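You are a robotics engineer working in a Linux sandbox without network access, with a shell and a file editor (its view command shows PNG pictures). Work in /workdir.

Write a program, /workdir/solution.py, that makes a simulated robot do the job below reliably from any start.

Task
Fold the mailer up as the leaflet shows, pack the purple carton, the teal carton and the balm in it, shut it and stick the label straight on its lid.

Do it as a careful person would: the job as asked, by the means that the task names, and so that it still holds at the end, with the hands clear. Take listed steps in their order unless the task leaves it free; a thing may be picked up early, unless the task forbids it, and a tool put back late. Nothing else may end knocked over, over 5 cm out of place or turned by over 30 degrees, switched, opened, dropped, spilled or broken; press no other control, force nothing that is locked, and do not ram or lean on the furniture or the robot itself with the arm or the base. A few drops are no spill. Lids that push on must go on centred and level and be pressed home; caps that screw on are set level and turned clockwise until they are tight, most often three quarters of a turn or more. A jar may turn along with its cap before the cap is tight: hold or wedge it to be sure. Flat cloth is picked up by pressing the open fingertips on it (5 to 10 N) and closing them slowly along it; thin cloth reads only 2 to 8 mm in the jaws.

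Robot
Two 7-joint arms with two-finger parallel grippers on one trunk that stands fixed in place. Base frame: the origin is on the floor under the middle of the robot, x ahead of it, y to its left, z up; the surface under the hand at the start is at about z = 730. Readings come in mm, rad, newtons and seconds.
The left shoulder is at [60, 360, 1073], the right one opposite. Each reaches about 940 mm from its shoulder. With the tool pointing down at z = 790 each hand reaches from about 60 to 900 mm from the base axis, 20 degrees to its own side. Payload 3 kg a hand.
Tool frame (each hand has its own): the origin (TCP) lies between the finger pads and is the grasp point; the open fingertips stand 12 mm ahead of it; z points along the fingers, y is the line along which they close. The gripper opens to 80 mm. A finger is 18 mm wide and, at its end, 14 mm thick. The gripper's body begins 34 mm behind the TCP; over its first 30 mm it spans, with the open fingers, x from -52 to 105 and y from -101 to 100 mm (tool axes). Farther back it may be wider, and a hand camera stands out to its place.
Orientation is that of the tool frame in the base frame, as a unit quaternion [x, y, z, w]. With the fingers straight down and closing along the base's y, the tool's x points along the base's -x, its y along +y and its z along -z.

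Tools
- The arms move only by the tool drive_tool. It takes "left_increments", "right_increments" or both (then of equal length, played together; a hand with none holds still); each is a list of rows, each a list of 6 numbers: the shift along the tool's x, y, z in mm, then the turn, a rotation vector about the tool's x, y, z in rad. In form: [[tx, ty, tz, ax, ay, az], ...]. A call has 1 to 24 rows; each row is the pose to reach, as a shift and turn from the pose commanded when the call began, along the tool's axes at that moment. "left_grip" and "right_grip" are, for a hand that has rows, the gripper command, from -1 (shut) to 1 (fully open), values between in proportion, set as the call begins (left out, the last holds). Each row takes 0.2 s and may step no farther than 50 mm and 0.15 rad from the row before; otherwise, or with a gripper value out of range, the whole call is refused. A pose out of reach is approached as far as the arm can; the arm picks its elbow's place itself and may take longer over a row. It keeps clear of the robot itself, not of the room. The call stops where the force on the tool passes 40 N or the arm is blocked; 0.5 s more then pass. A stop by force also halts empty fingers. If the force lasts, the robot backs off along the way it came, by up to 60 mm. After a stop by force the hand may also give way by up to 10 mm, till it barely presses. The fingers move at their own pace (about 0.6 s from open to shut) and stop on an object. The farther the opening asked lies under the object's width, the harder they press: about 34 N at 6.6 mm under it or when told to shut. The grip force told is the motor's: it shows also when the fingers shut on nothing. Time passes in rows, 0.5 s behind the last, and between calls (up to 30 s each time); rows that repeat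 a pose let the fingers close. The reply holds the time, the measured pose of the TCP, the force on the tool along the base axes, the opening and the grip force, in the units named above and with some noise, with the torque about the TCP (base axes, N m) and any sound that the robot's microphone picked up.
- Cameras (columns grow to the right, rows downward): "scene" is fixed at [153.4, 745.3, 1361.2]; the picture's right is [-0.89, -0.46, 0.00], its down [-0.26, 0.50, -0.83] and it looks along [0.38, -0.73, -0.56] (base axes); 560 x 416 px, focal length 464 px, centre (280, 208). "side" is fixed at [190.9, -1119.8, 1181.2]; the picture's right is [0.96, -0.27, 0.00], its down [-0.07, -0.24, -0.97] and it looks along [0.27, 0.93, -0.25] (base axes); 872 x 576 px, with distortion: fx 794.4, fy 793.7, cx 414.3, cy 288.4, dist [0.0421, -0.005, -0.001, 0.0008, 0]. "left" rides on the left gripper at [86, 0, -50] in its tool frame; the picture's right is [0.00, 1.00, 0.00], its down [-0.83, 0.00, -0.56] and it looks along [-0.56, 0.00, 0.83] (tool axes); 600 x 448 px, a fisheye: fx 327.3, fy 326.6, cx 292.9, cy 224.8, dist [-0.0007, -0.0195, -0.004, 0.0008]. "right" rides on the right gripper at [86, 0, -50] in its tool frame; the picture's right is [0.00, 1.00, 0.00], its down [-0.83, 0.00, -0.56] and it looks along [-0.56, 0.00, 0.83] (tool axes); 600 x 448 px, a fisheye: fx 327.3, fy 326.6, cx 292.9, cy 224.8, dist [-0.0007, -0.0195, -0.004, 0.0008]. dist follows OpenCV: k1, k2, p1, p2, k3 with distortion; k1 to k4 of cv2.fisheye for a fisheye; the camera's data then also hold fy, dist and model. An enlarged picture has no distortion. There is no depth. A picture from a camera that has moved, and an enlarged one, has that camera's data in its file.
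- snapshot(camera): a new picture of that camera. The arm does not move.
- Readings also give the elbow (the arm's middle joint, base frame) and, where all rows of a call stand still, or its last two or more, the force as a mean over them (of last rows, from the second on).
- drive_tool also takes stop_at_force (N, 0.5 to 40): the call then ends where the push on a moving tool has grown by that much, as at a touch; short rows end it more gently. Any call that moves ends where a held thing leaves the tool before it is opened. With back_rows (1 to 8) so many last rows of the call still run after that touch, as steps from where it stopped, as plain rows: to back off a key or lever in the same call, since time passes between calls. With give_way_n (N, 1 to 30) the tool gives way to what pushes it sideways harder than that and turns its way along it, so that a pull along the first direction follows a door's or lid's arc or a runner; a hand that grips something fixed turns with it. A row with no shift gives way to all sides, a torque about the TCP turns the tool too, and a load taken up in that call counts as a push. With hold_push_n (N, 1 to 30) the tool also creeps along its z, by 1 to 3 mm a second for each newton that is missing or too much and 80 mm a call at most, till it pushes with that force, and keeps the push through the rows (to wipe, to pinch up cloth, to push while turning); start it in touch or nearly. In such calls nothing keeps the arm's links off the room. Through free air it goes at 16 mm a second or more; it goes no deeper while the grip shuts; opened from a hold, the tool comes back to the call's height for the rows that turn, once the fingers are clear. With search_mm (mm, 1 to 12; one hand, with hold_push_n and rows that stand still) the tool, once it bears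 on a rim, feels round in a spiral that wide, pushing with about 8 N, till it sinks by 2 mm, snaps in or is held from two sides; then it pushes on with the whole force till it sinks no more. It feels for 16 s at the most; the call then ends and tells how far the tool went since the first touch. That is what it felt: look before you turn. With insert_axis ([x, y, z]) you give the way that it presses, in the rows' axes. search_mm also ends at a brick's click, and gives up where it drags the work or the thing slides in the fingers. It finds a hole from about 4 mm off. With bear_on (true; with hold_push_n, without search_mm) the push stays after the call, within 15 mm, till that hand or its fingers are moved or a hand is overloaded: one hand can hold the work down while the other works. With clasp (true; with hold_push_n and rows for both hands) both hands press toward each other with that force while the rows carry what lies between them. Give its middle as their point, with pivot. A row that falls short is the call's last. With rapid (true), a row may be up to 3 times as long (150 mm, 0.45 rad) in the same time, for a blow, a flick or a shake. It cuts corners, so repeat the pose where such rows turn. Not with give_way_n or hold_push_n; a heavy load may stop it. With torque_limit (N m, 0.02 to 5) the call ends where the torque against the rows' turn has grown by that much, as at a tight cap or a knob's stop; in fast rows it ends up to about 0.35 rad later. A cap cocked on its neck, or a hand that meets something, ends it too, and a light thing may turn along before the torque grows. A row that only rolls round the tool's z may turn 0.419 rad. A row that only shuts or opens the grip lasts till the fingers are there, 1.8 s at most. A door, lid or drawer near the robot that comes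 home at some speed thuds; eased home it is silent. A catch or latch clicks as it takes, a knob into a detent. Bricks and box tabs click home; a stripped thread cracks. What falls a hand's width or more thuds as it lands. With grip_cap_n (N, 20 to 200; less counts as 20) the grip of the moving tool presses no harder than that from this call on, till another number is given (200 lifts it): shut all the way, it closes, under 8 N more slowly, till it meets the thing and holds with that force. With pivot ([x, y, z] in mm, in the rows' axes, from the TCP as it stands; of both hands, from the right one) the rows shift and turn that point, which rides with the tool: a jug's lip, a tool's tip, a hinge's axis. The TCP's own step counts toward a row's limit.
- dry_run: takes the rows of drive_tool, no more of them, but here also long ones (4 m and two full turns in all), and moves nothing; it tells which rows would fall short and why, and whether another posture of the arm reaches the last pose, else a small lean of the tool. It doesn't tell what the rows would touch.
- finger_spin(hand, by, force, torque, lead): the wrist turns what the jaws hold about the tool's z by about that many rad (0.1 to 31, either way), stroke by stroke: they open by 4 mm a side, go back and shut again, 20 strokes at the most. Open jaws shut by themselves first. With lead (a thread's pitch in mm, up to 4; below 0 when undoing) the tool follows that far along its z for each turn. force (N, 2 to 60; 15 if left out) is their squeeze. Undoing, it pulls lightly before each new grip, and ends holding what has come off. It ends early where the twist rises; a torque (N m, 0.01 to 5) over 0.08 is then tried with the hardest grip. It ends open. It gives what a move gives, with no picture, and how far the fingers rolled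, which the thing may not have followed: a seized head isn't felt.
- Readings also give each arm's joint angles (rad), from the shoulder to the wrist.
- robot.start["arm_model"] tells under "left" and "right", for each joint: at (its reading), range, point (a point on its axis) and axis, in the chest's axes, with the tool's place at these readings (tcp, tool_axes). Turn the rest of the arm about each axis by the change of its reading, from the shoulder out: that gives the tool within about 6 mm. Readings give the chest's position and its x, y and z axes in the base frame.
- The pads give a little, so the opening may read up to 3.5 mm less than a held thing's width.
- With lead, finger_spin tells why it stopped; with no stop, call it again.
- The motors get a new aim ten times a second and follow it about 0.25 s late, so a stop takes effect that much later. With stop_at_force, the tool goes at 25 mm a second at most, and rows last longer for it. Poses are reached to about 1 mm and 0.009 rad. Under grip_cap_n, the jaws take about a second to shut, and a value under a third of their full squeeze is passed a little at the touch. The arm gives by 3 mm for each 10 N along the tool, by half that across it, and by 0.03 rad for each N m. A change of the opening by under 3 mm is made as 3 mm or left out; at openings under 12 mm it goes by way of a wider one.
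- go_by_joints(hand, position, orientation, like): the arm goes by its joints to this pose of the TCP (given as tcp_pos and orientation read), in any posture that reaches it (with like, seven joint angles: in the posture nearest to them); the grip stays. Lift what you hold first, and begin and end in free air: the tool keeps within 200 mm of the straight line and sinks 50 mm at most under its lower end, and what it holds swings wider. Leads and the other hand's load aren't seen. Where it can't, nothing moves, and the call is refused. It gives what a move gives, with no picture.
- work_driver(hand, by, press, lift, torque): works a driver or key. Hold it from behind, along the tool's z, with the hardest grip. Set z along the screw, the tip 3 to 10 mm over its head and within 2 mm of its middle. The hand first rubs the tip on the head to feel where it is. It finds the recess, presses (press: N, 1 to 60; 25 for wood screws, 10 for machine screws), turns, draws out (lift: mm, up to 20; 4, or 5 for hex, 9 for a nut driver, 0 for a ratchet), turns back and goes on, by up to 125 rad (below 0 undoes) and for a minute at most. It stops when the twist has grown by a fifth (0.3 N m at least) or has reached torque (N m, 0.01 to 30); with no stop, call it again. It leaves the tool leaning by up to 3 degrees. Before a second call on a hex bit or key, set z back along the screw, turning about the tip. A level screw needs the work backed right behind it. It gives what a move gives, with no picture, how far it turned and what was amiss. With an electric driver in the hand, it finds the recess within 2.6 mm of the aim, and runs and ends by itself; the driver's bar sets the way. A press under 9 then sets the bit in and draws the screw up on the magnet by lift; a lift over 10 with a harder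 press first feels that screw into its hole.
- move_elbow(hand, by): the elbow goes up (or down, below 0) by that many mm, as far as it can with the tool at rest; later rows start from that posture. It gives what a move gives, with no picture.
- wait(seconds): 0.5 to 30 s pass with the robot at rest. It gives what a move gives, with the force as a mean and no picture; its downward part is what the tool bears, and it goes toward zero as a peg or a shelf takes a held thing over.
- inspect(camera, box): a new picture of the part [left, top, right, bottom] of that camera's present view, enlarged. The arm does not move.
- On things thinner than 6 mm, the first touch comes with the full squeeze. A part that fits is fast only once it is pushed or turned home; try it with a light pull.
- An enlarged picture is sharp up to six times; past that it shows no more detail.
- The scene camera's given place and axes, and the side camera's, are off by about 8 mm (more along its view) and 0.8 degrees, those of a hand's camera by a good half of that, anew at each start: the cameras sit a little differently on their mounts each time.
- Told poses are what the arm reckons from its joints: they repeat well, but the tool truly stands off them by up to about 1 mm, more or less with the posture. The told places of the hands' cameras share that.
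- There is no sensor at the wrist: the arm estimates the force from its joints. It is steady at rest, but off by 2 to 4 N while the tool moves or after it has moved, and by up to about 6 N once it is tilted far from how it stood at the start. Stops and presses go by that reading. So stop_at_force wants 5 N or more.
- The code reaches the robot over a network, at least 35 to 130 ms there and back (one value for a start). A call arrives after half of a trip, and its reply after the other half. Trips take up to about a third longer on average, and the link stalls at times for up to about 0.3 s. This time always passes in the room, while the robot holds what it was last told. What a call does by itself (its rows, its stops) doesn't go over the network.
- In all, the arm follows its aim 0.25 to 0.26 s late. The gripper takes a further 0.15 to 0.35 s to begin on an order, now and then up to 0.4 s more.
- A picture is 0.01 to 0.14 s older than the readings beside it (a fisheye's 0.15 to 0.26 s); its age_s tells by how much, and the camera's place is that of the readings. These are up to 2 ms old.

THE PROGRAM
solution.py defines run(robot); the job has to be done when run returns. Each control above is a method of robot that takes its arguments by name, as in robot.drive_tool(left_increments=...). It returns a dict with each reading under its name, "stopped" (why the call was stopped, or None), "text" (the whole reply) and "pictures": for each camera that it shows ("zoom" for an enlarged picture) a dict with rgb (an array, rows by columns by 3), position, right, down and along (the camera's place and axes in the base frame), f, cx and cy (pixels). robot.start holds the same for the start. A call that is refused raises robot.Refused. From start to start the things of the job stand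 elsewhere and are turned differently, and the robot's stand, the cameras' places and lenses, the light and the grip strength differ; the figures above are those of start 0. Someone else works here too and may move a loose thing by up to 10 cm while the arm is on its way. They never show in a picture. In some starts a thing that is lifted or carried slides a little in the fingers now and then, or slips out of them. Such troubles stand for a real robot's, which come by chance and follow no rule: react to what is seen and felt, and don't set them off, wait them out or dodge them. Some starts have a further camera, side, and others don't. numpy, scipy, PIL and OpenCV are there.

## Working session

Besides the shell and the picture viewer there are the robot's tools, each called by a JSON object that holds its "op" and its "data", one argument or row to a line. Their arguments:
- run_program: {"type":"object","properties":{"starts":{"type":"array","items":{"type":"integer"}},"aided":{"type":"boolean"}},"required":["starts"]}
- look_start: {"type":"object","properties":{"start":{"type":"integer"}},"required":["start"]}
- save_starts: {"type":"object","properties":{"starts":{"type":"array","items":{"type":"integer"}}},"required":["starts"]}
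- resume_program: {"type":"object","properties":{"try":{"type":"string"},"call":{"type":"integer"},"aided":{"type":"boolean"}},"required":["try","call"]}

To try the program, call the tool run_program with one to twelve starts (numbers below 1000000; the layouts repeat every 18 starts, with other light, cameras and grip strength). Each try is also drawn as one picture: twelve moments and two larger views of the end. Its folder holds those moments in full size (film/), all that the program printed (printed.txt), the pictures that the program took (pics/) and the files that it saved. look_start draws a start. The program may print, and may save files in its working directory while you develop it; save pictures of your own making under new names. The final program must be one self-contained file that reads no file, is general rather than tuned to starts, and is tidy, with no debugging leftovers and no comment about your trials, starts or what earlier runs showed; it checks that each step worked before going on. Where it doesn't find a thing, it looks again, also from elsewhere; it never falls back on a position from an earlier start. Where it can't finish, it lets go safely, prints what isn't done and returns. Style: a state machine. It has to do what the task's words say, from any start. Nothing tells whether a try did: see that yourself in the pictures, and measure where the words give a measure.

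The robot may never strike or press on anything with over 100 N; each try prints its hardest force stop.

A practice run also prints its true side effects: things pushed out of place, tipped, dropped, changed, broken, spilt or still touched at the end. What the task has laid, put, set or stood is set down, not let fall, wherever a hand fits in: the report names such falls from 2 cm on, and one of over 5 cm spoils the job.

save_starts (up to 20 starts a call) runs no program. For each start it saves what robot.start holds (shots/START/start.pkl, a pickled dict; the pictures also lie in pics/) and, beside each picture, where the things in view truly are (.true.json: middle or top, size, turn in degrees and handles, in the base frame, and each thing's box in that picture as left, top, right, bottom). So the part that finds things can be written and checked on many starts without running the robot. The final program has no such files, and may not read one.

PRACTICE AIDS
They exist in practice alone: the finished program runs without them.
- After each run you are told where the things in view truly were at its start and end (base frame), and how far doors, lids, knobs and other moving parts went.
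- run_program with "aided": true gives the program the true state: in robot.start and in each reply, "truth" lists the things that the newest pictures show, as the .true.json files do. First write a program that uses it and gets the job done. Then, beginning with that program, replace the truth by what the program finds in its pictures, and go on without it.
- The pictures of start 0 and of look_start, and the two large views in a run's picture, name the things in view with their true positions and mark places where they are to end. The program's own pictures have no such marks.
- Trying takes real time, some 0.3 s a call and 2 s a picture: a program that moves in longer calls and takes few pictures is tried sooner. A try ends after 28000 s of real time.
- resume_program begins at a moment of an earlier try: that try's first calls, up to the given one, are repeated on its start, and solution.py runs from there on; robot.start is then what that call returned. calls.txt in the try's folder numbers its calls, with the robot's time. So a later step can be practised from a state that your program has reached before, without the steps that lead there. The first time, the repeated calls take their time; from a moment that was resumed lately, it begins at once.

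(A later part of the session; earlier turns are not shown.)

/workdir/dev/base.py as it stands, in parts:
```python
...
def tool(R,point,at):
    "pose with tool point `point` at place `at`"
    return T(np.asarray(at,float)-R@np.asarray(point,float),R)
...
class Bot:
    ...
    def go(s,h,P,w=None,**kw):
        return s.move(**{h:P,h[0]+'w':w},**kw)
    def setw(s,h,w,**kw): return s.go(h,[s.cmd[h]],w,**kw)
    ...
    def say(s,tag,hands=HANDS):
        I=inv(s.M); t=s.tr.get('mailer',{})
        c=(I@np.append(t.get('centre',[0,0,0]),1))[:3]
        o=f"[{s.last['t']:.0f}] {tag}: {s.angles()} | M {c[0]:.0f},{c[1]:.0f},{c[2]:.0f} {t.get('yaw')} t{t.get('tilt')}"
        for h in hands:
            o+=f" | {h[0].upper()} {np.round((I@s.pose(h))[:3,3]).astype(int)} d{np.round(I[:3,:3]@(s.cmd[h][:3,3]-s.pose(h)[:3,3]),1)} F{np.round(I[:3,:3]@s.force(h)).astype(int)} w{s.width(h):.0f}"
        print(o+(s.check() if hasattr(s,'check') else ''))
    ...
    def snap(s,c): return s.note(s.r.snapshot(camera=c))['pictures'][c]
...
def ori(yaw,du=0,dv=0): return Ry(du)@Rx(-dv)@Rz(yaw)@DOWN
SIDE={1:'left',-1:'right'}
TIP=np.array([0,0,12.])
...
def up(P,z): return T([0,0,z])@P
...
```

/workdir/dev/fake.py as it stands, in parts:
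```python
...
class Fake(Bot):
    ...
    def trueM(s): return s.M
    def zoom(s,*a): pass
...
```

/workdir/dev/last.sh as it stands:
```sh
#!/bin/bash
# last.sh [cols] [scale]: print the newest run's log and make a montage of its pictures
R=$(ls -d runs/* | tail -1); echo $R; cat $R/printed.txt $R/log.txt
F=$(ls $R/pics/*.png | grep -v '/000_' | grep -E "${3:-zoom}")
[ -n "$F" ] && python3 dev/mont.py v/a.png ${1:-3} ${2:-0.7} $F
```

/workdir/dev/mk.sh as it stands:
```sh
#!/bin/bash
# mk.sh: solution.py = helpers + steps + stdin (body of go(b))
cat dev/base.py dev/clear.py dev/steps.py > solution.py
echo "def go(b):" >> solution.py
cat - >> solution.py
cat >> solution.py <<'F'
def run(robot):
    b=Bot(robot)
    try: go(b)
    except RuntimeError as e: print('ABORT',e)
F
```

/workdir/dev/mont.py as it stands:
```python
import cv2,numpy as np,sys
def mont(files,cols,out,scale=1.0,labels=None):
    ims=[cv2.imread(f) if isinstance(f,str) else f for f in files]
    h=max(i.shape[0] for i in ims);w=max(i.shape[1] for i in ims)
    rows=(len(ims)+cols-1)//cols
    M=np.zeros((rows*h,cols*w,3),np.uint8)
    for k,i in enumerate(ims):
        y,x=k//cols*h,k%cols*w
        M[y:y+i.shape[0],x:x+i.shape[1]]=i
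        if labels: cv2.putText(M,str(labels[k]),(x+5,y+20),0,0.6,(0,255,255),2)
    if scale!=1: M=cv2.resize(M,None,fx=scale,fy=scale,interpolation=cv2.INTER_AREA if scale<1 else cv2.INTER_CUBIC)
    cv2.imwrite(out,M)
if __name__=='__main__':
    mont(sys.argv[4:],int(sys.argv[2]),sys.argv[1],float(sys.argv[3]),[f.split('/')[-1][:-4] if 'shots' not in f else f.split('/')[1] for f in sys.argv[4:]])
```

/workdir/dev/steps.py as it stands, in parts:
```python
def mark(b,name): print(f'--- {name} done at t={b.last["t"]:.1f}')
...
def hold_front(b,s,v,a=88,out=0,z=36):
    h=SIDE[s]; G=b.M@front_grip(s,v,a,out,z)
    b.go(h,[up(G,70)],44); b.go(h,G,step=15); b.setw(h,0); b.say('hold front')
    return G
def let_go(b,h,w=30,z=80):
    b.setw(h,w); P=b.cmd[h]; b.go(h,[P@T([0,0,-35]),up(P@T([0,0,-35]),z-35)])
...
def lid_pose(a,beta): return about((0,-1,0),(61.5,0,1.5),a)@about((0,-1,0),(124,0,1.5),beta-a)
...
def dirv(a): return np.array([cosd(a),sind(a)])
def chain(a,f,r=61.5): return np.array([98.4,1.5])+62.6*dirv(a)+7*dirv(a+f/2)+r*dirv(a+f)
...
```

{"op": "resume_program", "data": {
  "try": "041_start0",
  "call": 103,
  "aided": true
}}

```text
start 0: the program ran to its end; ended at 264 s after 31 calls; force stops 0; side effects: none; picture: runs/043_start0/film.png
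truly, at the start (base frame, mm): mailer middle [529.0, 147.0, 731.0], turned -106.0 degrees; purple carton middle [774.0, -134.0, 749.0], turned -12.0 degrees; mailer inside top [533.0, 146.0, 733.0], turned -106.0 degrees; teal carton middle [760.0, -189.0, 749.0], turned -15.0 degrees; balm middle [746.0, -244.0, 747.0], turned -18.0 degrees; label middle [410.0, -187.0, 805.0], turned -76.0 degrees; label feeder middle [447.0, -178.0, 767.0], turned -76.0 degrees; swatch stick middle [624.0, -368.0, 748.0], turned 89.0 degrees; swatch stick middle [658.0, -368.0, 748.0], turned 90.0 degrees; mailer front wall middle [440.0, 173.0, 731.0], turned to 0.0 degrees (shut 90.0, open 0.0); swatch stick middle [691.0, -368.0, 748.0], turned 91.0 degrees; mailer back wall middle [618.0, 121.0, 731.0], turned to -0.0 degrees (shut 90.0, open 0.0); mailer left outer wall middle [565.0, 272.0, 731.0], turned to 0.0 degrees (shut 90.0, open 0.0); mailer right outer wall middle [492.0, 23.0, 731.0], turned to 0.0 degrees (shut 90.0, open 0.0); mailer left front ear middle [475.0, 291.0, 731.0], turned to -0.0 degrees (shut 90.0, open 0.0); mailer right front ear middle [406.0, 56.0, 731.0], turned to -0.0 degrees (shut 90.0, open 0.0)
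truly, at the end (base frame, mm): mailer middle [451.0, 162.0, 731.0], turned -89.0 degrees; purple carton middle [774.0, -134.0, 749.0], turned -12.0 degrees; mailer inside top [455.0, 162.0, 733.0], turned -89.0 degrees; teal carton middle [760.0, -189.0, 749.0], turned -15.0 degrees; balm middle [746.0, -244.0, 747.0], turned -18.0 degrees; label middle [410.0, -187.0, 805.0], turned -76.0 degrees; mailer front wall middle [387.0, 161.0, 763.0], turned to 86.1 degrees (shut 90.0, open 0.0); mailer right front ear middle [416.0, 62.0, 763.0], turned to 80.9 degrees (shut 90.0, open 0.0); mailer right outer wall middle [453.0, 38.0, 751.0], turned to 38.3 degrees (shut 90.0, open 0.0); mailer right wall top middle [453.0, 11.0, 773.0], turned to 0.3 degrees (shut 90.0, open 0.0); mailer right back ear middle [501.0, 63.0, 770.0], turned to 80.9 degrees (shut 90.0, open 0.0); mailer right inner wall middle [454.0, -16.0, 794.0], turned to 0.2 degrees (shut 90.0, open 0.0); mailer left front ear middle [413.0, 260.0, 763.0], turned to 81.1 degrees (shut 90.0, open 0.0); mailer back wall middle [525.0, 163.0, 761.0], turned to 67.1 degrees (shut 90.0, open 0.0); mailer left back ear middle [498.0, 262.0, 770.0], turned to 80.6 degrees (shut 90.0, open 0.0); mailer left outer wall middle [449.0, 284.0, 752.0], turned to 39.4 degrees (shut 90.0, open 0.0)
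truly, parts that move: mailer front wall turns from 90 (shut) to 0 (open) degrees: 0 at the start, 0 to 87 on the way, 86.1 at the end; mailer back wall turns from 90 (shut) to 0 (open) degrees: -0 at the start, -0 to 72.1 on the way, 67.1 at the end; mailer left outer wall turns from 90 (shut) to 0 (open) degrees: 0 at the start, 0 to 77.8 on the way, 39.4 at the end; mailer right outer wall turns from 90 (shut) to 0 (open) degrees: 0 at the start, 0 to 77.6 on the way, 38.3 at the end; mailer left front ear turns from 90 (shut) to 0 (open) degrees: -0 at the start, -0 to 87.9 on the way, 81.1 at the end; mailer right front ear turns from 90 (shut) to 0 (open) degrees: -0 at the start, -0 to 88 on the way, 80.9 at the end; mailer left inner wall turns from 90 (shut) to 0 (open) degrees: 0.2 at the start, 0.2 to 0.2 on the way, 0.2 at the end; mailer right inner wall turns from 90 (shut) to 0 (open) degrees: 0.2 at the start, 0.2 to 0.2 on the way, 0.2 at the end
```

```bash
cd /workdir; dev/last.sh 3 0.6 | cut -c1-170
```

```text
runs/043_start0
[212] start: LBE=81 LFE=81 RBE=82 RFE=81 | M 0,0,2 -89.0 t0 | L [-20 261 242] d[0.0 0.0 0.0] F[0 0 2] w24 | R [ -20 -260  243] d[0.0 0.0 0.0] F[1 0 0] w80
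[220] grip: BW=72 FW=86 LBE=81 LFE=81 RBE=82 RFE=81 | M 1,-1,1 -89.0 t0 | L [-62  45  30] d[-0.5 -0.3 -1.1] F[-1  0  8] w3 | R [  -7 -562  282] d[-0.4 0.1 0.1] F[-1 -1 -1
[222] roll 24: BW=71 FW=87 LBE=81 LFE=81 RBE=81 RFE=80 ROW=22 | M 1,-10,39 -89.0 t22 | L [-63  21  83] d[0.0 0.4 0.0] F[1 1 3] w3 | R [  -7 -562  282] d[-0.5 0.0 0.1] F[ 
[224] roll 48: BW=70 FW=86 LBE=81 LFE=81 RBE=81 RFE=83 ROW=46 | M -1,-33,72 -89.0 t45 | L [-64 -23 124] d[1.1 -0.2 -0.1] F[ 2 -1  5] w3 | R [  -7 -562  282] d[-0.5 0.2 0.
[226] roll 72: BW=70 FW=86 LBE=81 LFE=81 RBE=81 RFE=87 ROW=70 | M -0,-68,94 -88.0 t69 | L [-64 -81 146] d[0.6 0.3 -1.9] F[ 0 -1 15] w3 | R [  -8 -562  282] d[-0.2 0.0 -0.
[227] roll 80: BW=70 FW=86 LBE=81 LFE=81 RFE=88 ROW=78 | M 1,-82,97 -88.0 t78 | L [ -63 -101  148] d[0.3 0.4 -2.6] F[ 1 -2 18] w3 | R [  -8 -562  282] d[-0.2 0.1 0.0] F[ 
[237] down: BW=69 FW=86 LBE=81 LFE=81 RBE=81 RFE=81 ROW=40 | M 1,-2,2 -89.0 t0 | L [-62  45  31] d[-1.2 0.1 -2.2] F[ 2 -2  9] w3 | R [  -7 -562  282] d[-0.5 0.0 0.1] F[-1
[240] off: BW=69 FW=86 LBE=81 LFE=81 RBE=81 RFE=81 ROW=39 | M 2,-2,1 -89.0 t0 | L [-65  45 129] d[0.4 0.5 0.3] F[-1  0  2] w30 | R [  -7 -562  282] d[-0.5 0.2 0.2] F[ 0 -
[245] grip: BW=68 FW=86 LBE=81 LFE=81 RBE=81 RFE=81 ROW=39 | M 1,-0,1 -89.0 t0 | L [-62 -45  30] d[-0.4 -0.2 -1.2] F[-1  3  7] w3 | R [  -9 -560  282] d[-0.4 0.0 0.0] F[-
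[246] roll 24: BW=68 FW=87 LBE=81 LFE=80 LOW=22 RBE=81 RFE=82 ROW=39 | M 0,10,39 -89.0 t22 | L [-63 -21  82] d[0.4 -0.6 0.5] F[-2  1  0] w3 | R [  -9 -560  282] d[-0.5 -0
[248] roll 48: BW=68 FW=86 LBE=81 LFE=83 LOW=46 RBE=81 RFE=82 ROW=39 | M 1,34,72 -89.0 t46 | L [-63  23 125] d[-0.1 -0.3 -0.2] F[-5  2  5] w3 | R [  -9 -560  282] d[-0.5 
[250] roll 72: BW=68 FW=86 LFE=87 LOW=70 RBE=81 RFE=82 ROW=39 | M 0,68,94 -90.0 t70 | L [-63  81 146] d[-0.1 -0.4 -2.1] F[-4  0  8] w3 | R [  -9 -560  282] d[-0.6 -0.1 0.
[251] roll 80: BW=68 FW=86 LFE=88 LOW=78 RBE=81 RFE=82 ROW=39 | M 0,81,98 -90.0 t78 | L [-63 101 148] d[-0.3 -0.3 -2.9] F[-5  0 11] w3 | R [  -9 -560  282] d[-0.4 0.1 0.1
[260] down: BW=67 FW=87 LBE=81 LFE=82 LOW=39 RBE=81 RFE=82 ROW=38 | M 1,1,2 -89.0 t0 | L [-63 -45  31] d[-0.3 -0.3 -1.8] F[-1  3  7] w3 | R [  -9 -560  282] d[-0.6 -0.3 0
[264] off: BW=67 FW=86 LBE=81 LFE=81 LOW=39 RBE=81 RFE=81 ROW=38 | M 1,2,1 -89.0 t0 | L [-66 -44 128] d[1.2 -0.7 1.3] F[-1  1  1] w30 | R [  -9 -560  282] d[-0.5 -0.2 0.0
[264] end: BW=67 FW=86 LBE=81 LFE=81 LOW=39 RBE=81 RFE=81 ROW=38 | M 1,2,1 -89.0 t0 | L [-66 -44 128] d[1.2 -0.7 1.3] F[-1  1  1] w30 | R [  -9 -560  282] d[-0.5 -0.2 0.0
--- tip done at t=263.5
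```

```bash
cd /workdir; tail -6 runs/043_start0/calls.txt; cat >> dev/steps.py <<'E'
def roll_pose(b,s,w,z,gap,lean,u=0):
    "outer finger's pad tip at (w,z)"
    return b.M@tool(ori(0,0,s*lean),[0,s*gap/2,12],[u,s*w,z])
def roll_side(b,s,u=0):
    h=SIDE[s]; M=b.M
    def P1(w,z,gap,lean): return M@tool(ori(0,0,s*lean),[0,-s*(gap/2+13.2),12],[u,s*w,z])
    R=lambda *a:roll_pose(b,s,*a,u)
    b.go(h,[up(P1(212,66,0,0),70),P1(212,66,0,0)],0); b.say('ready')
    b.go(h,[P1(190,76,0,0),P1(170,94,0,6),P1(150,105,0,12)],step=8); b.say('p1')
    b.go(h,[P1(130,110,70,18),P1(110,108,70,24)],70,step=8); b.say('p2')
    b.go(h,[P1(92,96,70,27),P1(78,82,70,27)],step=8); b.say('p3')
    b.go(h,[P1(60,72,56,25)],56,step=6); b.say('p4')
    b.go(h,[R(102,46,46,20)],46,step=6); b.say('p5'); b.zoom('side',[0,s*90,50],260)
    b.go(h,[R(102,36,46,10),R(102,26,44,2)],step=6); b.say('p6'); b.zoom('side',[0,s*90,50],260)
    for g in (34,24,16):
        b.go(h,[R(101,24,g,0)]*2,g); b.say(f'gap {g}')
    b.go(h,[R(100,24,10,0)]*3,0); b.say('shut'); b.zoom('side',[0,s*90,50],260)
E
dev/mk.sh <<'E'
    b.snap('scene'); b.trueM(); b.say('start')
    G=hold_front(b,1,66,89,8,38); b.go('left',up(G,-2))
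    roll_side(b,-1); mark(b,'roll')
    b.zoom('scene',[0,-90,50],300)
E
```

```text
129 260.5 s drive_tool
130 262.1 s drive_tool
131 263.5 s drive_tool
132 263.6 s inspect
133 263.6 s snapshot
134 263.7 s inspect
```

{"op": "resume_program", "data": {
  "try": "043_start0",
  "call": 131,
  "aided": true
}}

```text
start 0: the program ran to its end; ended at 288 s after 22 calls; force stops 5, the hardest at 54 N; side effects: swap box front is still touched; swap box right side is still touched; swap box right inner is still touched; picture: runs/044_start0/film.png
truly, at the start (base frame, mm): mailer middle [529.0, 147.0, 731.0], turned -106.0 degrees; purple carton middle [774.0, -134.0, 749.0], turned -12.0 degrees; mailer inside top [533.0, 146.0, 733.0], turned -106.0 degrees; teal carton middle [760.0, -189.0, 749.0], turned -15.0 degrees; balm middle [746.0, -244.0, 747.0], turned -18.0 degrees; label middle [410.0, -187.0, 805.0], turned -76.0 degrees; label feeder middle [447.0, -178.0, 767.0], turned -76.0 degrees; swatch stick middle [624.0, -368.0, 748.0], turned 89.0 degrees; swatch stick middle [658.0, -368.0, 748.0], turned 90.0 degrees; mailer front wall middle [440.0, 173.0, 731.0], turned to 0.0 degrees (shut 90.0, open 0.0); swatch stick middle [691.0, -368.0, 748.0], turned 91.0 degrees; mailer back wall middle [618.0, 121.0, 731.0], turned to -0.0 degrees (shut 90.0, open 0.0); mailer left outer wall middle [565.0, 272.0, 731.0], turned to 0.0 degrees (shut 90.0, open 0.0); mailer right outer wall middle [492.0, 23.0, 731.0], turned to 0.0 degrees (shut 90.0, open 0.0); mailer left front ear middle [475.0, 291.0, 731.0], turned to -0.0 degrees (shut 90.0, open 0.0); mailer right front ear middle [406.0, 56.0, 731.0], turned to -0.0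 degrees (shut 90.0, open 0.0)
truly, at the end (base frame, mm): mailer middle [453.0, 164.0, 732.0], turned -88.0 degrees; purple carton middle [774.0, -134.0, 749.0], turned -12.0 degrees; mailer inside top [457.0, 164.0, 733.0], turned -88.0 degrees; teal carton middle [760.0, -189.0, 749.0], turned -15.0 degrees; balm middle [746.0, -244.0, 747.0], turned -18.0 degrees; label middle [410.0, -187.0, 805.0], turned -76.0 degrees; mailer right inner wall middle [456.0, 97.0, 789.0], turned to 94.9 degrees (shut 90.0, open 0.0); mailer right wall top middle [457.0, 67.0, 798.0], turned to 17.2 degrees (shut 90.0, open 0.0); mailer right outer wall middle [457.0, 66.0, 763.0], turned to 90.4 degrees (shut 90.0, open 0.0); mailer left front ear middle [415.0, 261.0, 762.0], turned to 84.3 degrees (shut 90.0, open 0.0); mailer right back ear middle [504.0, 72.0, 770.0], turned to 92.0 degrees (shut 90.0, open 0.0); mailer right front ear middle [422.0, 68.0, 762.0], turned to 90.0 degrees (shut 90.0, open 0.0); mailer front wall middle [391.0, 162.0, 763.0], turned to 88.8 degrees (shut 90.0, open 0.0); mailer left outer wall middle [449.0, 287.0, 751.0], turned to 38.8 degrees (shut 90.0, open 0.0); mailer left wall top middle [448.0, 314.0, 773.0], turned to 0.5 degrees (shut 90.0, open 0.0); mailer back wall middle [527.0, 167.0, 761.0], turned to 67.8 degrees (shut 90.0, open 0.0)
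truly, parts that move: mailer front wall turns from 90 (shut) to 0 (open) degrees: 0 at the start, 0 to 89.1 on the way, 88.8 at the end; mailer back wall turns from 90 (shut) to 0 (open) degrees: -0 at the start, -0 to 72.1 on the way, 67.8 at the end; mailer left outer wall turns from 90 (shut) to 0 (open) degrees: 0 at the start, 0 to 77.8 on the way, 38.8 at the end; mailer right outer wall turns from 90 (shut) to 0 (open) degrees: 0 at the start, 0 to 91.2 on the way, 90.4 at the end; mailer left front ear turns from 90 (shut) to 0 (open) degrees: -0 at the start, -0 to 87.9 on the way, 84.3 at the end; mailer right front ear turns from 90 (shut) to 0 (open) degrees: -0 at the start, -0 to 116.2 on the way, 90 at the end; mailer left inner wall turns from 90 (shut) to 0 (open) degrees: 0.2 at the start, 0.2 to 0.3 on the way, 0.2 at the end; mailer right inner wall turns from 90 (shut) to 0 (open) degrees: 0.2 at the start, 0.2 to 104.4 on the way, 94.9 at the end
```

```bash
cd /workdir; dev/last.sh 2 0.7 | sed 's/LBE=8[012] //; s/LFE=8[012] //' | cut -c1-260
```

```text
runs/044_start0
[264] start: BW=67 FW=86 LOW=39 RBE=81 RFE=81 ROW=38 | M 0,-0,1 -89.0 t0 | L [-67 -47 128] d[0.0 0.0 0.0] F[-1  1  1] w30 | R [ -10 -562  282] d[0.0 0.0 0.0] F[0 1 1] w80
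[268] hold front: BW=67 FW=89 LFE=84 LOW=39 RBE=81 RFE=84 ROW=38 | M 1,1,2 -89.0 t0 | L [-62  68  50] d[-0.7 0.1 -0.5] F[-1  1  1] w3 | R [ -10 -562  282] d[-0.1 0.1 0.2] F[0 0 0] w80 !L:finger/front wall -0
[272] ready: FW=89 LFE=85 LOW=39 ROW=38 | M 1,-0,2 -89.0 t0 | L [-62  67  50] d[-0.5 0.4 -2.2] F[-4  1 12] w3 | R [   2 -225   77] d[-1.8 -0.0 0.6] F[ 0 -1  0] w0 !L:finger/front wall -1
[275] p1: FW=89 LFE=85 LOW=39 RBE=81 RFE=87 RIW=2 ROW=63 RWT=2 | M 1,1,2 -89.0 t0 | L [-62  67  50] d[-0.4 0.2 -2.1] F[-4  3 13] w3 | R [   2 -166  113] d[-1.7 0.5 0.6] F[-1  0  1] w0 !L:finger/front wall -1, R:finger/right inner wall -0
[277] p2: FW=89 LFE=85 LOW=39 RBE=86 RFE=89 RIW=4 ROW=81 RWT=5 | M 1,1,1 -89.0 t0 | L [-62  67  50] d[-0.4 0.2 -2.1] F[-2  2  7] w3 | R [   2 -159   98] d[-1.8 0.3 0.9] F[-2 -2  1] w70 !L:finger/front wall -1, R:finger/right inner wall 3
[278] p3: FW=89 LFE=85 LOW=39 RBE=96 RFE=90 RIW=13 ROW=90 RWT=38 | M 1,1,1 -89.0 t0 | L [-62  67  50] d[-0.3 0.3 -2.1] F[-2  2 10] w3 | R [   3 -126   73] d[-3.0 -0.3 -1.9] F[-1  0  6] w71 !L:finger/front wall -1
[280] p4: FW=89 LFE=84 LOW=39 RBE=101 RFE=116 RIW=23 ROW=91 RWT=48 | M 2,5,1 -88.0 t0 | L [-62  71  50] d[0.0 -2.9 -2.3] F[-3 10  9] w3 | R [   5 -109   72] d[-5.0 6.2 -6.6] F[ -3 -16  15] w55 !L:finger/front wall -1
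[281] p5: FW=89 LFE=85 LOW=39 RBE=97 RFE=107 RIW=69 ROW=91 RWT=31 | M 2,6,1 -87.0 t0 | L [-62  71  50] d[-0.1 -3.1 -2.3] F[-4 10 10] w3 | R [  5 -86  69] d[-4.5 1.1 -4.3] F[ 0 -4  9] w46 !L:finger/front wall -1
  TEXT stopped in row 6 (right hand): the force on the tool passed its limit at 53 N (the readings are from after the stop); the commanded pose is now the measured one
[283] p6: BW=67 FW=89 LFE=84 LOW=39 RBE=90 RFE=90 RIW=89 ROW=89 RWT=21 | M 2,6,2 -88.0 t0 | L [-62  71  50] d[0.0 0.0 0.0] F[0 2 0] w3 | R [  6 -76  67] d[0.0 0.0 0.0] F[0 1 5] w46 !L:finger/front wall -0
  TEXT stopped in row 3 (right hand): the force on the tool passed its limit at 54 N (the readings are from after the stop); the commanded pose is now the measured one
[284] gap 34: BW=67 FW=89 LFE=84 LOW=39 RBE=90 RFE=90 RIW=101 ROW=90 RWT=14 | M 2,6,2 -88.0 t0 | L [-62  71  50] d[0.0 0.0 0.0] F[-1  5  1] w3 | R [  7 -75  66] d[0.0 0.0 0.0] F[-3 -4  8] w39 !L:finger/front wall -1, R:finger/right wall top 3, R:finger/right i
  TEXT stopped in row 2 (right hand): the force on the tool passed its limit at 48 N (the readings are from after the stop); the commanded pose is now the measured one
[285] gap 24: BW=67 FW=89 LFE=84 LOW=39 RBE=90 RFE=90 RIW=103 ROW=90 RWT=11 | M 3,7,2 -87.0 t0 | L [-62  72  50] d[0.0 0.0 0.0] F[0 3 1] w3 | R [  8 -75  67] d[0.0 0.0 0.0] F[-3 -5 15] w41 !L:finger/front wall -0, R:finger/right wall top 4, R:finger/right inne
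  TEXT stopped in row 2 (right hand): the force on the tool passed its limit at 53 N (the readings are from after the stop); the commanded pose is now the measured one
[286] gap 16: BW=68 FW=89 LFE=84 LOW=39 RBE=90 RFE=90 RIW=104 ROW=90 RWT=11 | M 3,4,2 -88.0 t0 | L [-61  70  50] d[0.0 0.0 0.0] F[-2  4  4] w3 | R [  8 -76  67] d[0.0 0.0 0.0] F[ 1 -1  3] w39 !L:finger/front wall -0, R:finger/right wall top 1, R:finger/right i
  TEXT stopped in row 2 (right hand): the force on the tool passed its limit at 43 N (the readings are from after the stop); the commanded pose is now the measured one
[287] shut: BW=68 FW=89 LFE=84 LOW=39 RBE=92 RFE=90 RIW=96 ROW=90 RWT=16 | M 2,2,2 -88.0 t0 | L [-61  68  50] d[0.0 0.0 0.0] F[-1  3  1] w3 | R [  8 -77  67] d[0.0 0.0 0.0] F[1 0 5] w50 !L:finger/front wall -0
--- roll done at t=287.3
```

View /workdir/v/a.png

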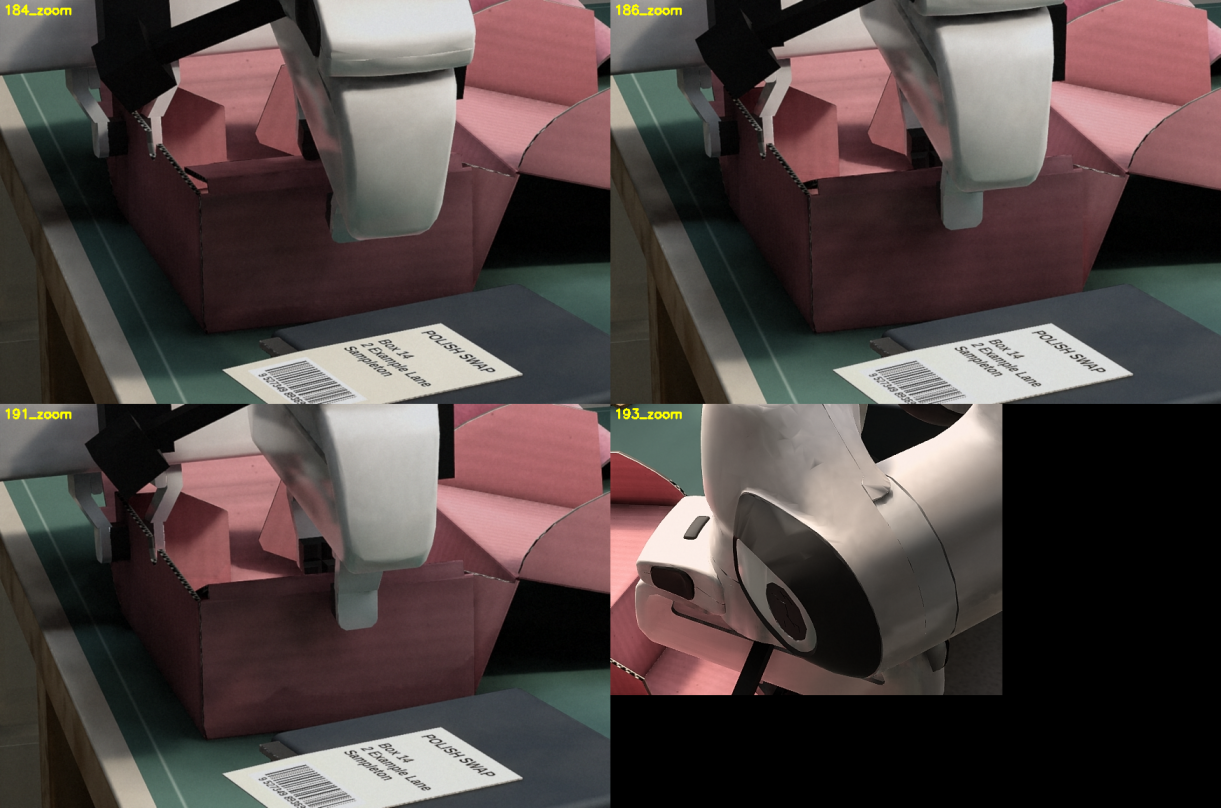

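```bash
cd /workdir; python3 - <<'E'
s=open('dev/steps.py').read()
a=s.index('def roll_pose')
s=s[:a]+'''def hold_back(b,s,a0=68,beta=-20,to=91):
    h=SIDE[s]; G=tool(ori(0,22),TIP,[124+54,s*87,22])
    P=lambda a,be:b.M@lid_pose(a,be)@G
    b.go(h,up(P(a0,beta),70),40); b.go(h,P(a0,beta),step=15); b.setw(h,0); b.say('wing')
    b.go(h,P(to,beta+to-a0),step=8); b.say('back up')
def roll_side(b,s,helper=None,u=0):
    h=SIDE[s]; M=b.M
    def F(a,f,r,gap,lean,back):
        e=chain(a,f,r)+1.5*dirv(a+f-90)
        return M@tool(ori(0,0,s*lean),[0,-s*(gap/2+13.2*back),12],[u,s*e[0],e[1]])
    S=F(30,0,64,0,0,1)
    b.go(h,[up(S,80),S],0); b.say('ready')
    b.go(h,[F(39,0,50,0,0,1),F(55,2,50,0,4,1),F(70,6,51,0,8,1),F(85,12,52,0,12,1)],step=8); b.say('p1')
    b.go(h,[F(87,30,52,64,15,1),F(87,45,52,64,15,1),F(87,60,52,64,15,1)],64,step=6); b.say('p2')
    if helper: helper()
    b.go(h,[F(87,78,39,64,15,0),F(87,92,39,64,15,0),F(88,105,39,64,15,0)],step=5); b.say('p3'); b.zoom('side',[0,s*90,50],260)
    for f,r,g,lean in ((120,40,50,12),(135,41,41,9),(150,42,33,6),(162,43,25,3),(172,43,17,0)):
        b.go(h,[F(89,f,r,g,lean,0)]*2,g,step=6); b.say(f'f={f}')
    b.go(h,[F(90,180,43,10,0,0)]*3,0); b.say('shut'); b.zoom('side',[0,s*90,50],260)
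'''
open('dev/steps.py','w').write(s)
E
dev/mk.sh <<'E'
    b.snap('scene'); b.trueM(); b.say('start')
    G=hold_front(b,1,66,89,8,38); b.go('left',up(G,-2))
    def helper():
        let_go(b,'left',30,110); b.say('free'); hold_back(b,1)
    roll_side(b,-1,helper); mark(b,'roll')
    let_go(b,'right',40); b.say('r off'); let_go(b,'left'); b.say('l off'); b.zoom('side',[0,-90,50],300)
E
```

```text
(no output)
```

{"op": "resume_program", "data": {
  "try": "043_start0",
  "call": 131,
  "aided": true
}}

```text
start 0: the program ran to its end; ended at 304 s after 26 calls; force stops 0; side effects: swap box left dust is still touched; picture: runs/045_start0/film.png
truly, at the start (base frame, mm): mailer middle [529.0, 147.0, 731.0], turned -106.0 degrees; purple carton middle [774.0, -134.0, 749.0], turned -12.0 degrees; mailer inside top [533.0, 146.0, 733.0], turned -106.0 degrees; teal carton middle [760.0, -189.0, 749.0], turned -15.0 degrees; balm middle [746.0, -244.0, 747.0], turned -18.0 degrees; label middle [410.0, -187.0, 805.0], turned -76.0 degrees; label feeder middle [447.0, -178.0, 767.0], turned -76.0 degrees; swatch stick middle [624.0, -368.0, 748.0], turned 89.0 degrees; swatch stick middle [658.0, -368.0, 748.0], turned 90.0 degrees; mailer front wall middle [440.0, 173.0, 731.0], turned to 0.0 degrees (shut 90.0, open 0.0); swatch stick middle [691.0, -368.0, 748.0], turned 91.0 degrees; mailer back wall middle [618.0, 121.0, 731.0], turned to -0.0 degrees (shut 90.0, open 0.0); mailer left outer wall middle [565.0, 272.0, 731.0], turned to 0.0 degrees (shut 90.0, open 0.0); mailer right outer wall middle [492.0, 23.0, 731.0], turned to 0.0 degrees (shut 90.0, open 0.0); mailer left front ear middle [475.0, 291.0, 731.0], turned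 to -0.0 degrees (shut 90.0, open 0.0); mailer right front ear middle [406.0, 56.0, 731.0], turned to -0.0 degrees (shut 90.0, open 0.0)
truly, at the end (base frame, mm): mailer middle [448.0, 162.0, 732.0], turned -89.0 degrees; purple carton middle [774.0, -134.0, 749.0], turned -12.0 degrees; mailer inside top [452.0, 162.0, 734.0], turned -89.0 degrees; teal carton middle [760.0, -189.0, 749.0], turned -15.0 degrees; balm middle [746.0, -244.0, 747.0], turned -18.0 degrees; label middle [410.0, -187.0, 805.0], turned -76.0 degrees; mailer left lid wing middle [571.0, 251.0, 823.0], turned to 89.7 degrees (shut 90.0, open 0.0); mailer right wall top middle [451.0, 66.0, 796.0], turned to 69.6 degrees (shut 90.0, open 0.0); mailer right inner wall middle [450.0, 71.0, 766.0], turned to 108.9 degrees (shut 90.0, open 0.0); mailer right outer wall middle [451.0, 63.0, 763.0], turned to 89.8 degrees (shut 90.0, open 0.0); mailer right back ear middle [486.0, 68.0, 763.0], turned to 89.6 degrees (shut 90.0, open 0.0); mailer right front ear middle [415.0, 66.0, 763.0], turned to 89.6 degrees (shut 90.0, open 0.0); mailer lid middle [573.0, 164.0, 799.0], turned to -82.9 degrees (shut 90.0, open 0.0); mailer left back ear middle [482.0, 261.0, 765.0], turned to 81.9 degrees (shut 90.0, open 0.0); mailer right lid wing middle [574.0, 80.0, 822.0], turned to 96.0 degrees (shut 90.0, open 0.0); mailer back wall middle [512.0, 163.0, 764.0], turned to 86.8 degrees (shut 90.0, open 0.0)
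truly, parts that move: mailer front wall turns from 90 (shut) to 0 (open) degrees: 0 at the start, 0 to 89.1 on the way, 86.8 at the end; mailer back wall turns from 90 (shut) to 0 (open) degrees: -0 at the start, -0 to 86.9 on the way, 86.8 at the end; mailer left outer wall turns from 90 (shut) to 0 (open) degrees: 0 at the start, 0 to 39.4 on the way, 39 at the end; mailer right outer wall turns from 90 (shut) to 0 (open) degrees: 0 at the start, 0 to 90.4 on the way, 89.8 at the end; mailer left front ear turns from 90 (shut) to 0 (open) degrees: -0 at the start, -0 to 84.7 on the way, 83 at the end; mailer right front ear turns from 90 (shut) to 0 (open) degrees: -0 at the start, -0 to 90 on the way, 89.6 at the end; mailer right wall top turns from 90 (shut) to 0 (open) degrees: 0.3 at the start, 0.3 to 98.2 on the way, 69.6 at the end; mailer right back ear turns from 90 (shut) to 0 (open) degrees: 80.9 at the start, 80.9 to 96.8 on the way, 89.6 at the end
```

```bash
cd /workdir; dev/last.sh 2 0.7 | sed 's/LBE=8[012] //; s/LFE=8[012] //' | cut -c1-260
```

```text
runs/045_start0
[264] start: BW=67 FW=86 LOW=39 RBE=81 RFE=81 ROW=38 | M 0,-0,1 -89.0 t0 | L [-67 -47 128] d[0.0 0.0 0.0] F[-1  1  1] w30 | R [ -10 -562  282] d[0.0 0.0 0.0] F[0 1 1] w80
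[268] hold front: BW=67 FW=89 LFE=84 LOW=39 RBE=81 RFE=84 ROW=38 | M 1,1,2 -89.0 t0 | L [-62  68  50] d[-0.7 0.1 -0.5] F[-1  1  1] w3 | R [ -10 -562  282] d[-0.1 0.1 0.2] F[0 0 0] w80 !L:finger/front wall -0
[272] ready: FW=89 LFE=85 LOW=39 ROW=38 | M 1,-0,2 -89.0 t0 | L [-62  67  50] d[-0.4 0.4 -2.2] F[-3  0  9] w3 | R [   2 -228   78] d[-1.7 -0.1 1.0] F[1 0 0] w0 !L:finger/front wall -1
[276] p1: FW=89 LFE=85 LOW=39 RBE=88 RFE=89 RIW=4 ROW=86 RWT=5 | M 1,1,2 -89.0 t0 | L [-62  67  50] d[-0.4 0.3 -2.1] F[-1 -1  8] w3 | R [   2 -115  131] d[-2.1 0.8 0.8] F[-2 -2 -1] w0 !L:finger/front wall -1
[279] p2: FW=89 LFE=85 LOW=39 RBE=96 RFE=90 RIW=14 ROW=90 RWT=39 | M 1,1,1 -89.0 t0 | L [-62  67  50] d[-0.4 0.3 -2.1] F[-2  0  9] w3 | R [   2 -102  100] d[-2.2 -0.0 0.0] F[0 0 3] w64 !L:finger/front wall -1
[282] free: BW=67 FW=88 LFE=83 RBE=97 RFE=90 RIW=12 ROW=90 RWT=41 | M 1,1,1 -89.0 t0 | L [-62  73 159] d[-1.3 -0.6 -1.4] F[-1  2  0] w30 | R [   2 -103   99] d[-2.3 0.3 0.4] F[0 0 1] w64
[288] wing: BW=67 LLW=90 L=-85 RBE=97 RFE=90 RIW=10 ROW=90 RWT=42 | M 1,2,1 -89.0 t0 | L [152  87  70] d[-0.9 -0.5 -0.3] F[2 3 0] w3 | R [   2 -103   99] d[-2.2 0.5 0.5] F[-2 -1  2] w64 !L:body/left lid wing -2, L:finger/left lid wing -1
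[290] back up: BW=86 LLW=90 L=-82 RBE=90 RFE=90 RIW=10 RLW=96 ROW=90 RWT=44 | M -3,0,2 -89.0 t1 | L [118  87  99] d[-1.1 -0.0 -0.3] F[ 1  2 -1] w3 | R [   2 -103   99] d[-2.2 0.4 0.4] F[-1 -1  2] w64 !L:body/left lid wing -1, L:finger/left lid wing -0
[293] p3: BW=86 FW=87 LLW=90 L=-82 RBE=90 RFE=90 RIW=11 ROW=90 RWT=89 | M -3,0,2 -89.0 t0 | L [118  87  99] d[-0.9 0.0 0.0] F[ 0  1 -1] w3 | R [  3 -92  64] d[-2.5 0.7 0.4] F[-1 -1  2] w64 !L:body/left lid wing -1, L:finger/left lid wing -0
[294] f=120: BW=86 FW=87 LLW=90 L=-82 RBE=89 RFE=89 RIW=17 ROW=88 RWT=98 | M -4,0,2 -89.0 t0 | L [118  87  99] d[-0.8 0.1 0.0] F[ 0  1 -1] w3 | R [  3 -85  57] d[-2.8 -0.1 -0.4] F[-1  0  4] w50 !L:body/left lid wing -1, L:finger/left lid wing -1
[295] f=135: BW=86 FW=87 LLW=89 L=-82 RBE=90 RFE=89 RIW=33 ROW=88 RWT=98 | M -3,-1,2 -88.0 t0 | L [118  86  99] d[-0.9 0.5 0.0] F[ 0  0 -1] w3 | R [  2 -85  48] d[-2.4 -0.0 -0.4] F[0 1 4] w42 !L:body/left lid wing -1, L:finger/left lid wing -3
[296] f=150: BW=86 FW=87 LLW=90 L=-82 RBE=89 RFE=89 RIW=50 ROW=89 RWT=98 | M -3,-1,2 -88.0 t0 | L [118  87  99] d[-1.2 0.1 0.0] F[ 0  0 -1] w3 | R [  3 -87  41] d[-3.1 -0.1 0.3] F[0 1 2] w33 !L:body/left lid wing -1, L:finger/left lid wing -2, R:finger/right o
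[298] f=162: BW=86 FW=87 LLW=89 L=-82 RBE=89 RFE=90 RIW=61 ROW=89 RWT=98 | M -3,-2,2 -88.0 t0 | L [118  87  99] d[-1.1 0.4 0.0] F[ 0 -2 -1] w3 | R [  3 -90  36] d[-2.7 -0.3 0.5] F[1 1 1] w25 !L:body/left lid wing -1, L:finger/left lid wing -1, R:body/right out
[299] f=172: BW=86 FW=87 LLW=90 L=-82 RBE=90 RFE=90 RIW=72 ROW=89 RWT=92 | M -3,-2,2 -88.0 t0 | L [118  87  98] d[-0.9 0.4 0.9] F[ 0 -1 -4] w3 | R [  3 -91  36] d[-2.7 -1.9 -1.4] F[0 1 2] w22 !L:body/left lid wing -2, L:finger/left lid wing -1, R:body/right ou
[300] shut: BW=86 FW=87 LLW=90 L=-82 RBE=90 RFE=90 RIW=90 ROW=90 RWT=78 | M -3,-3,2 -88.0 t0 | L [118  86  98] d[-0.8 0.7 1.1] F[ 0 -2 -4] w3 | R [  3 -93  36] d[-3.3 -1.6 -3.1] F[0 2 7] w17 !L:body/left lid wing -2, L:finger/left lid wing -1, R:body/right wal
--- roll done at t=300.5
  TEXT right hand out of reach, approached as far as the arm can: row 3 (row 3: the arm would meet the other arm; short by 17.0 mm and 0.0 rad)
ABORT reach
```

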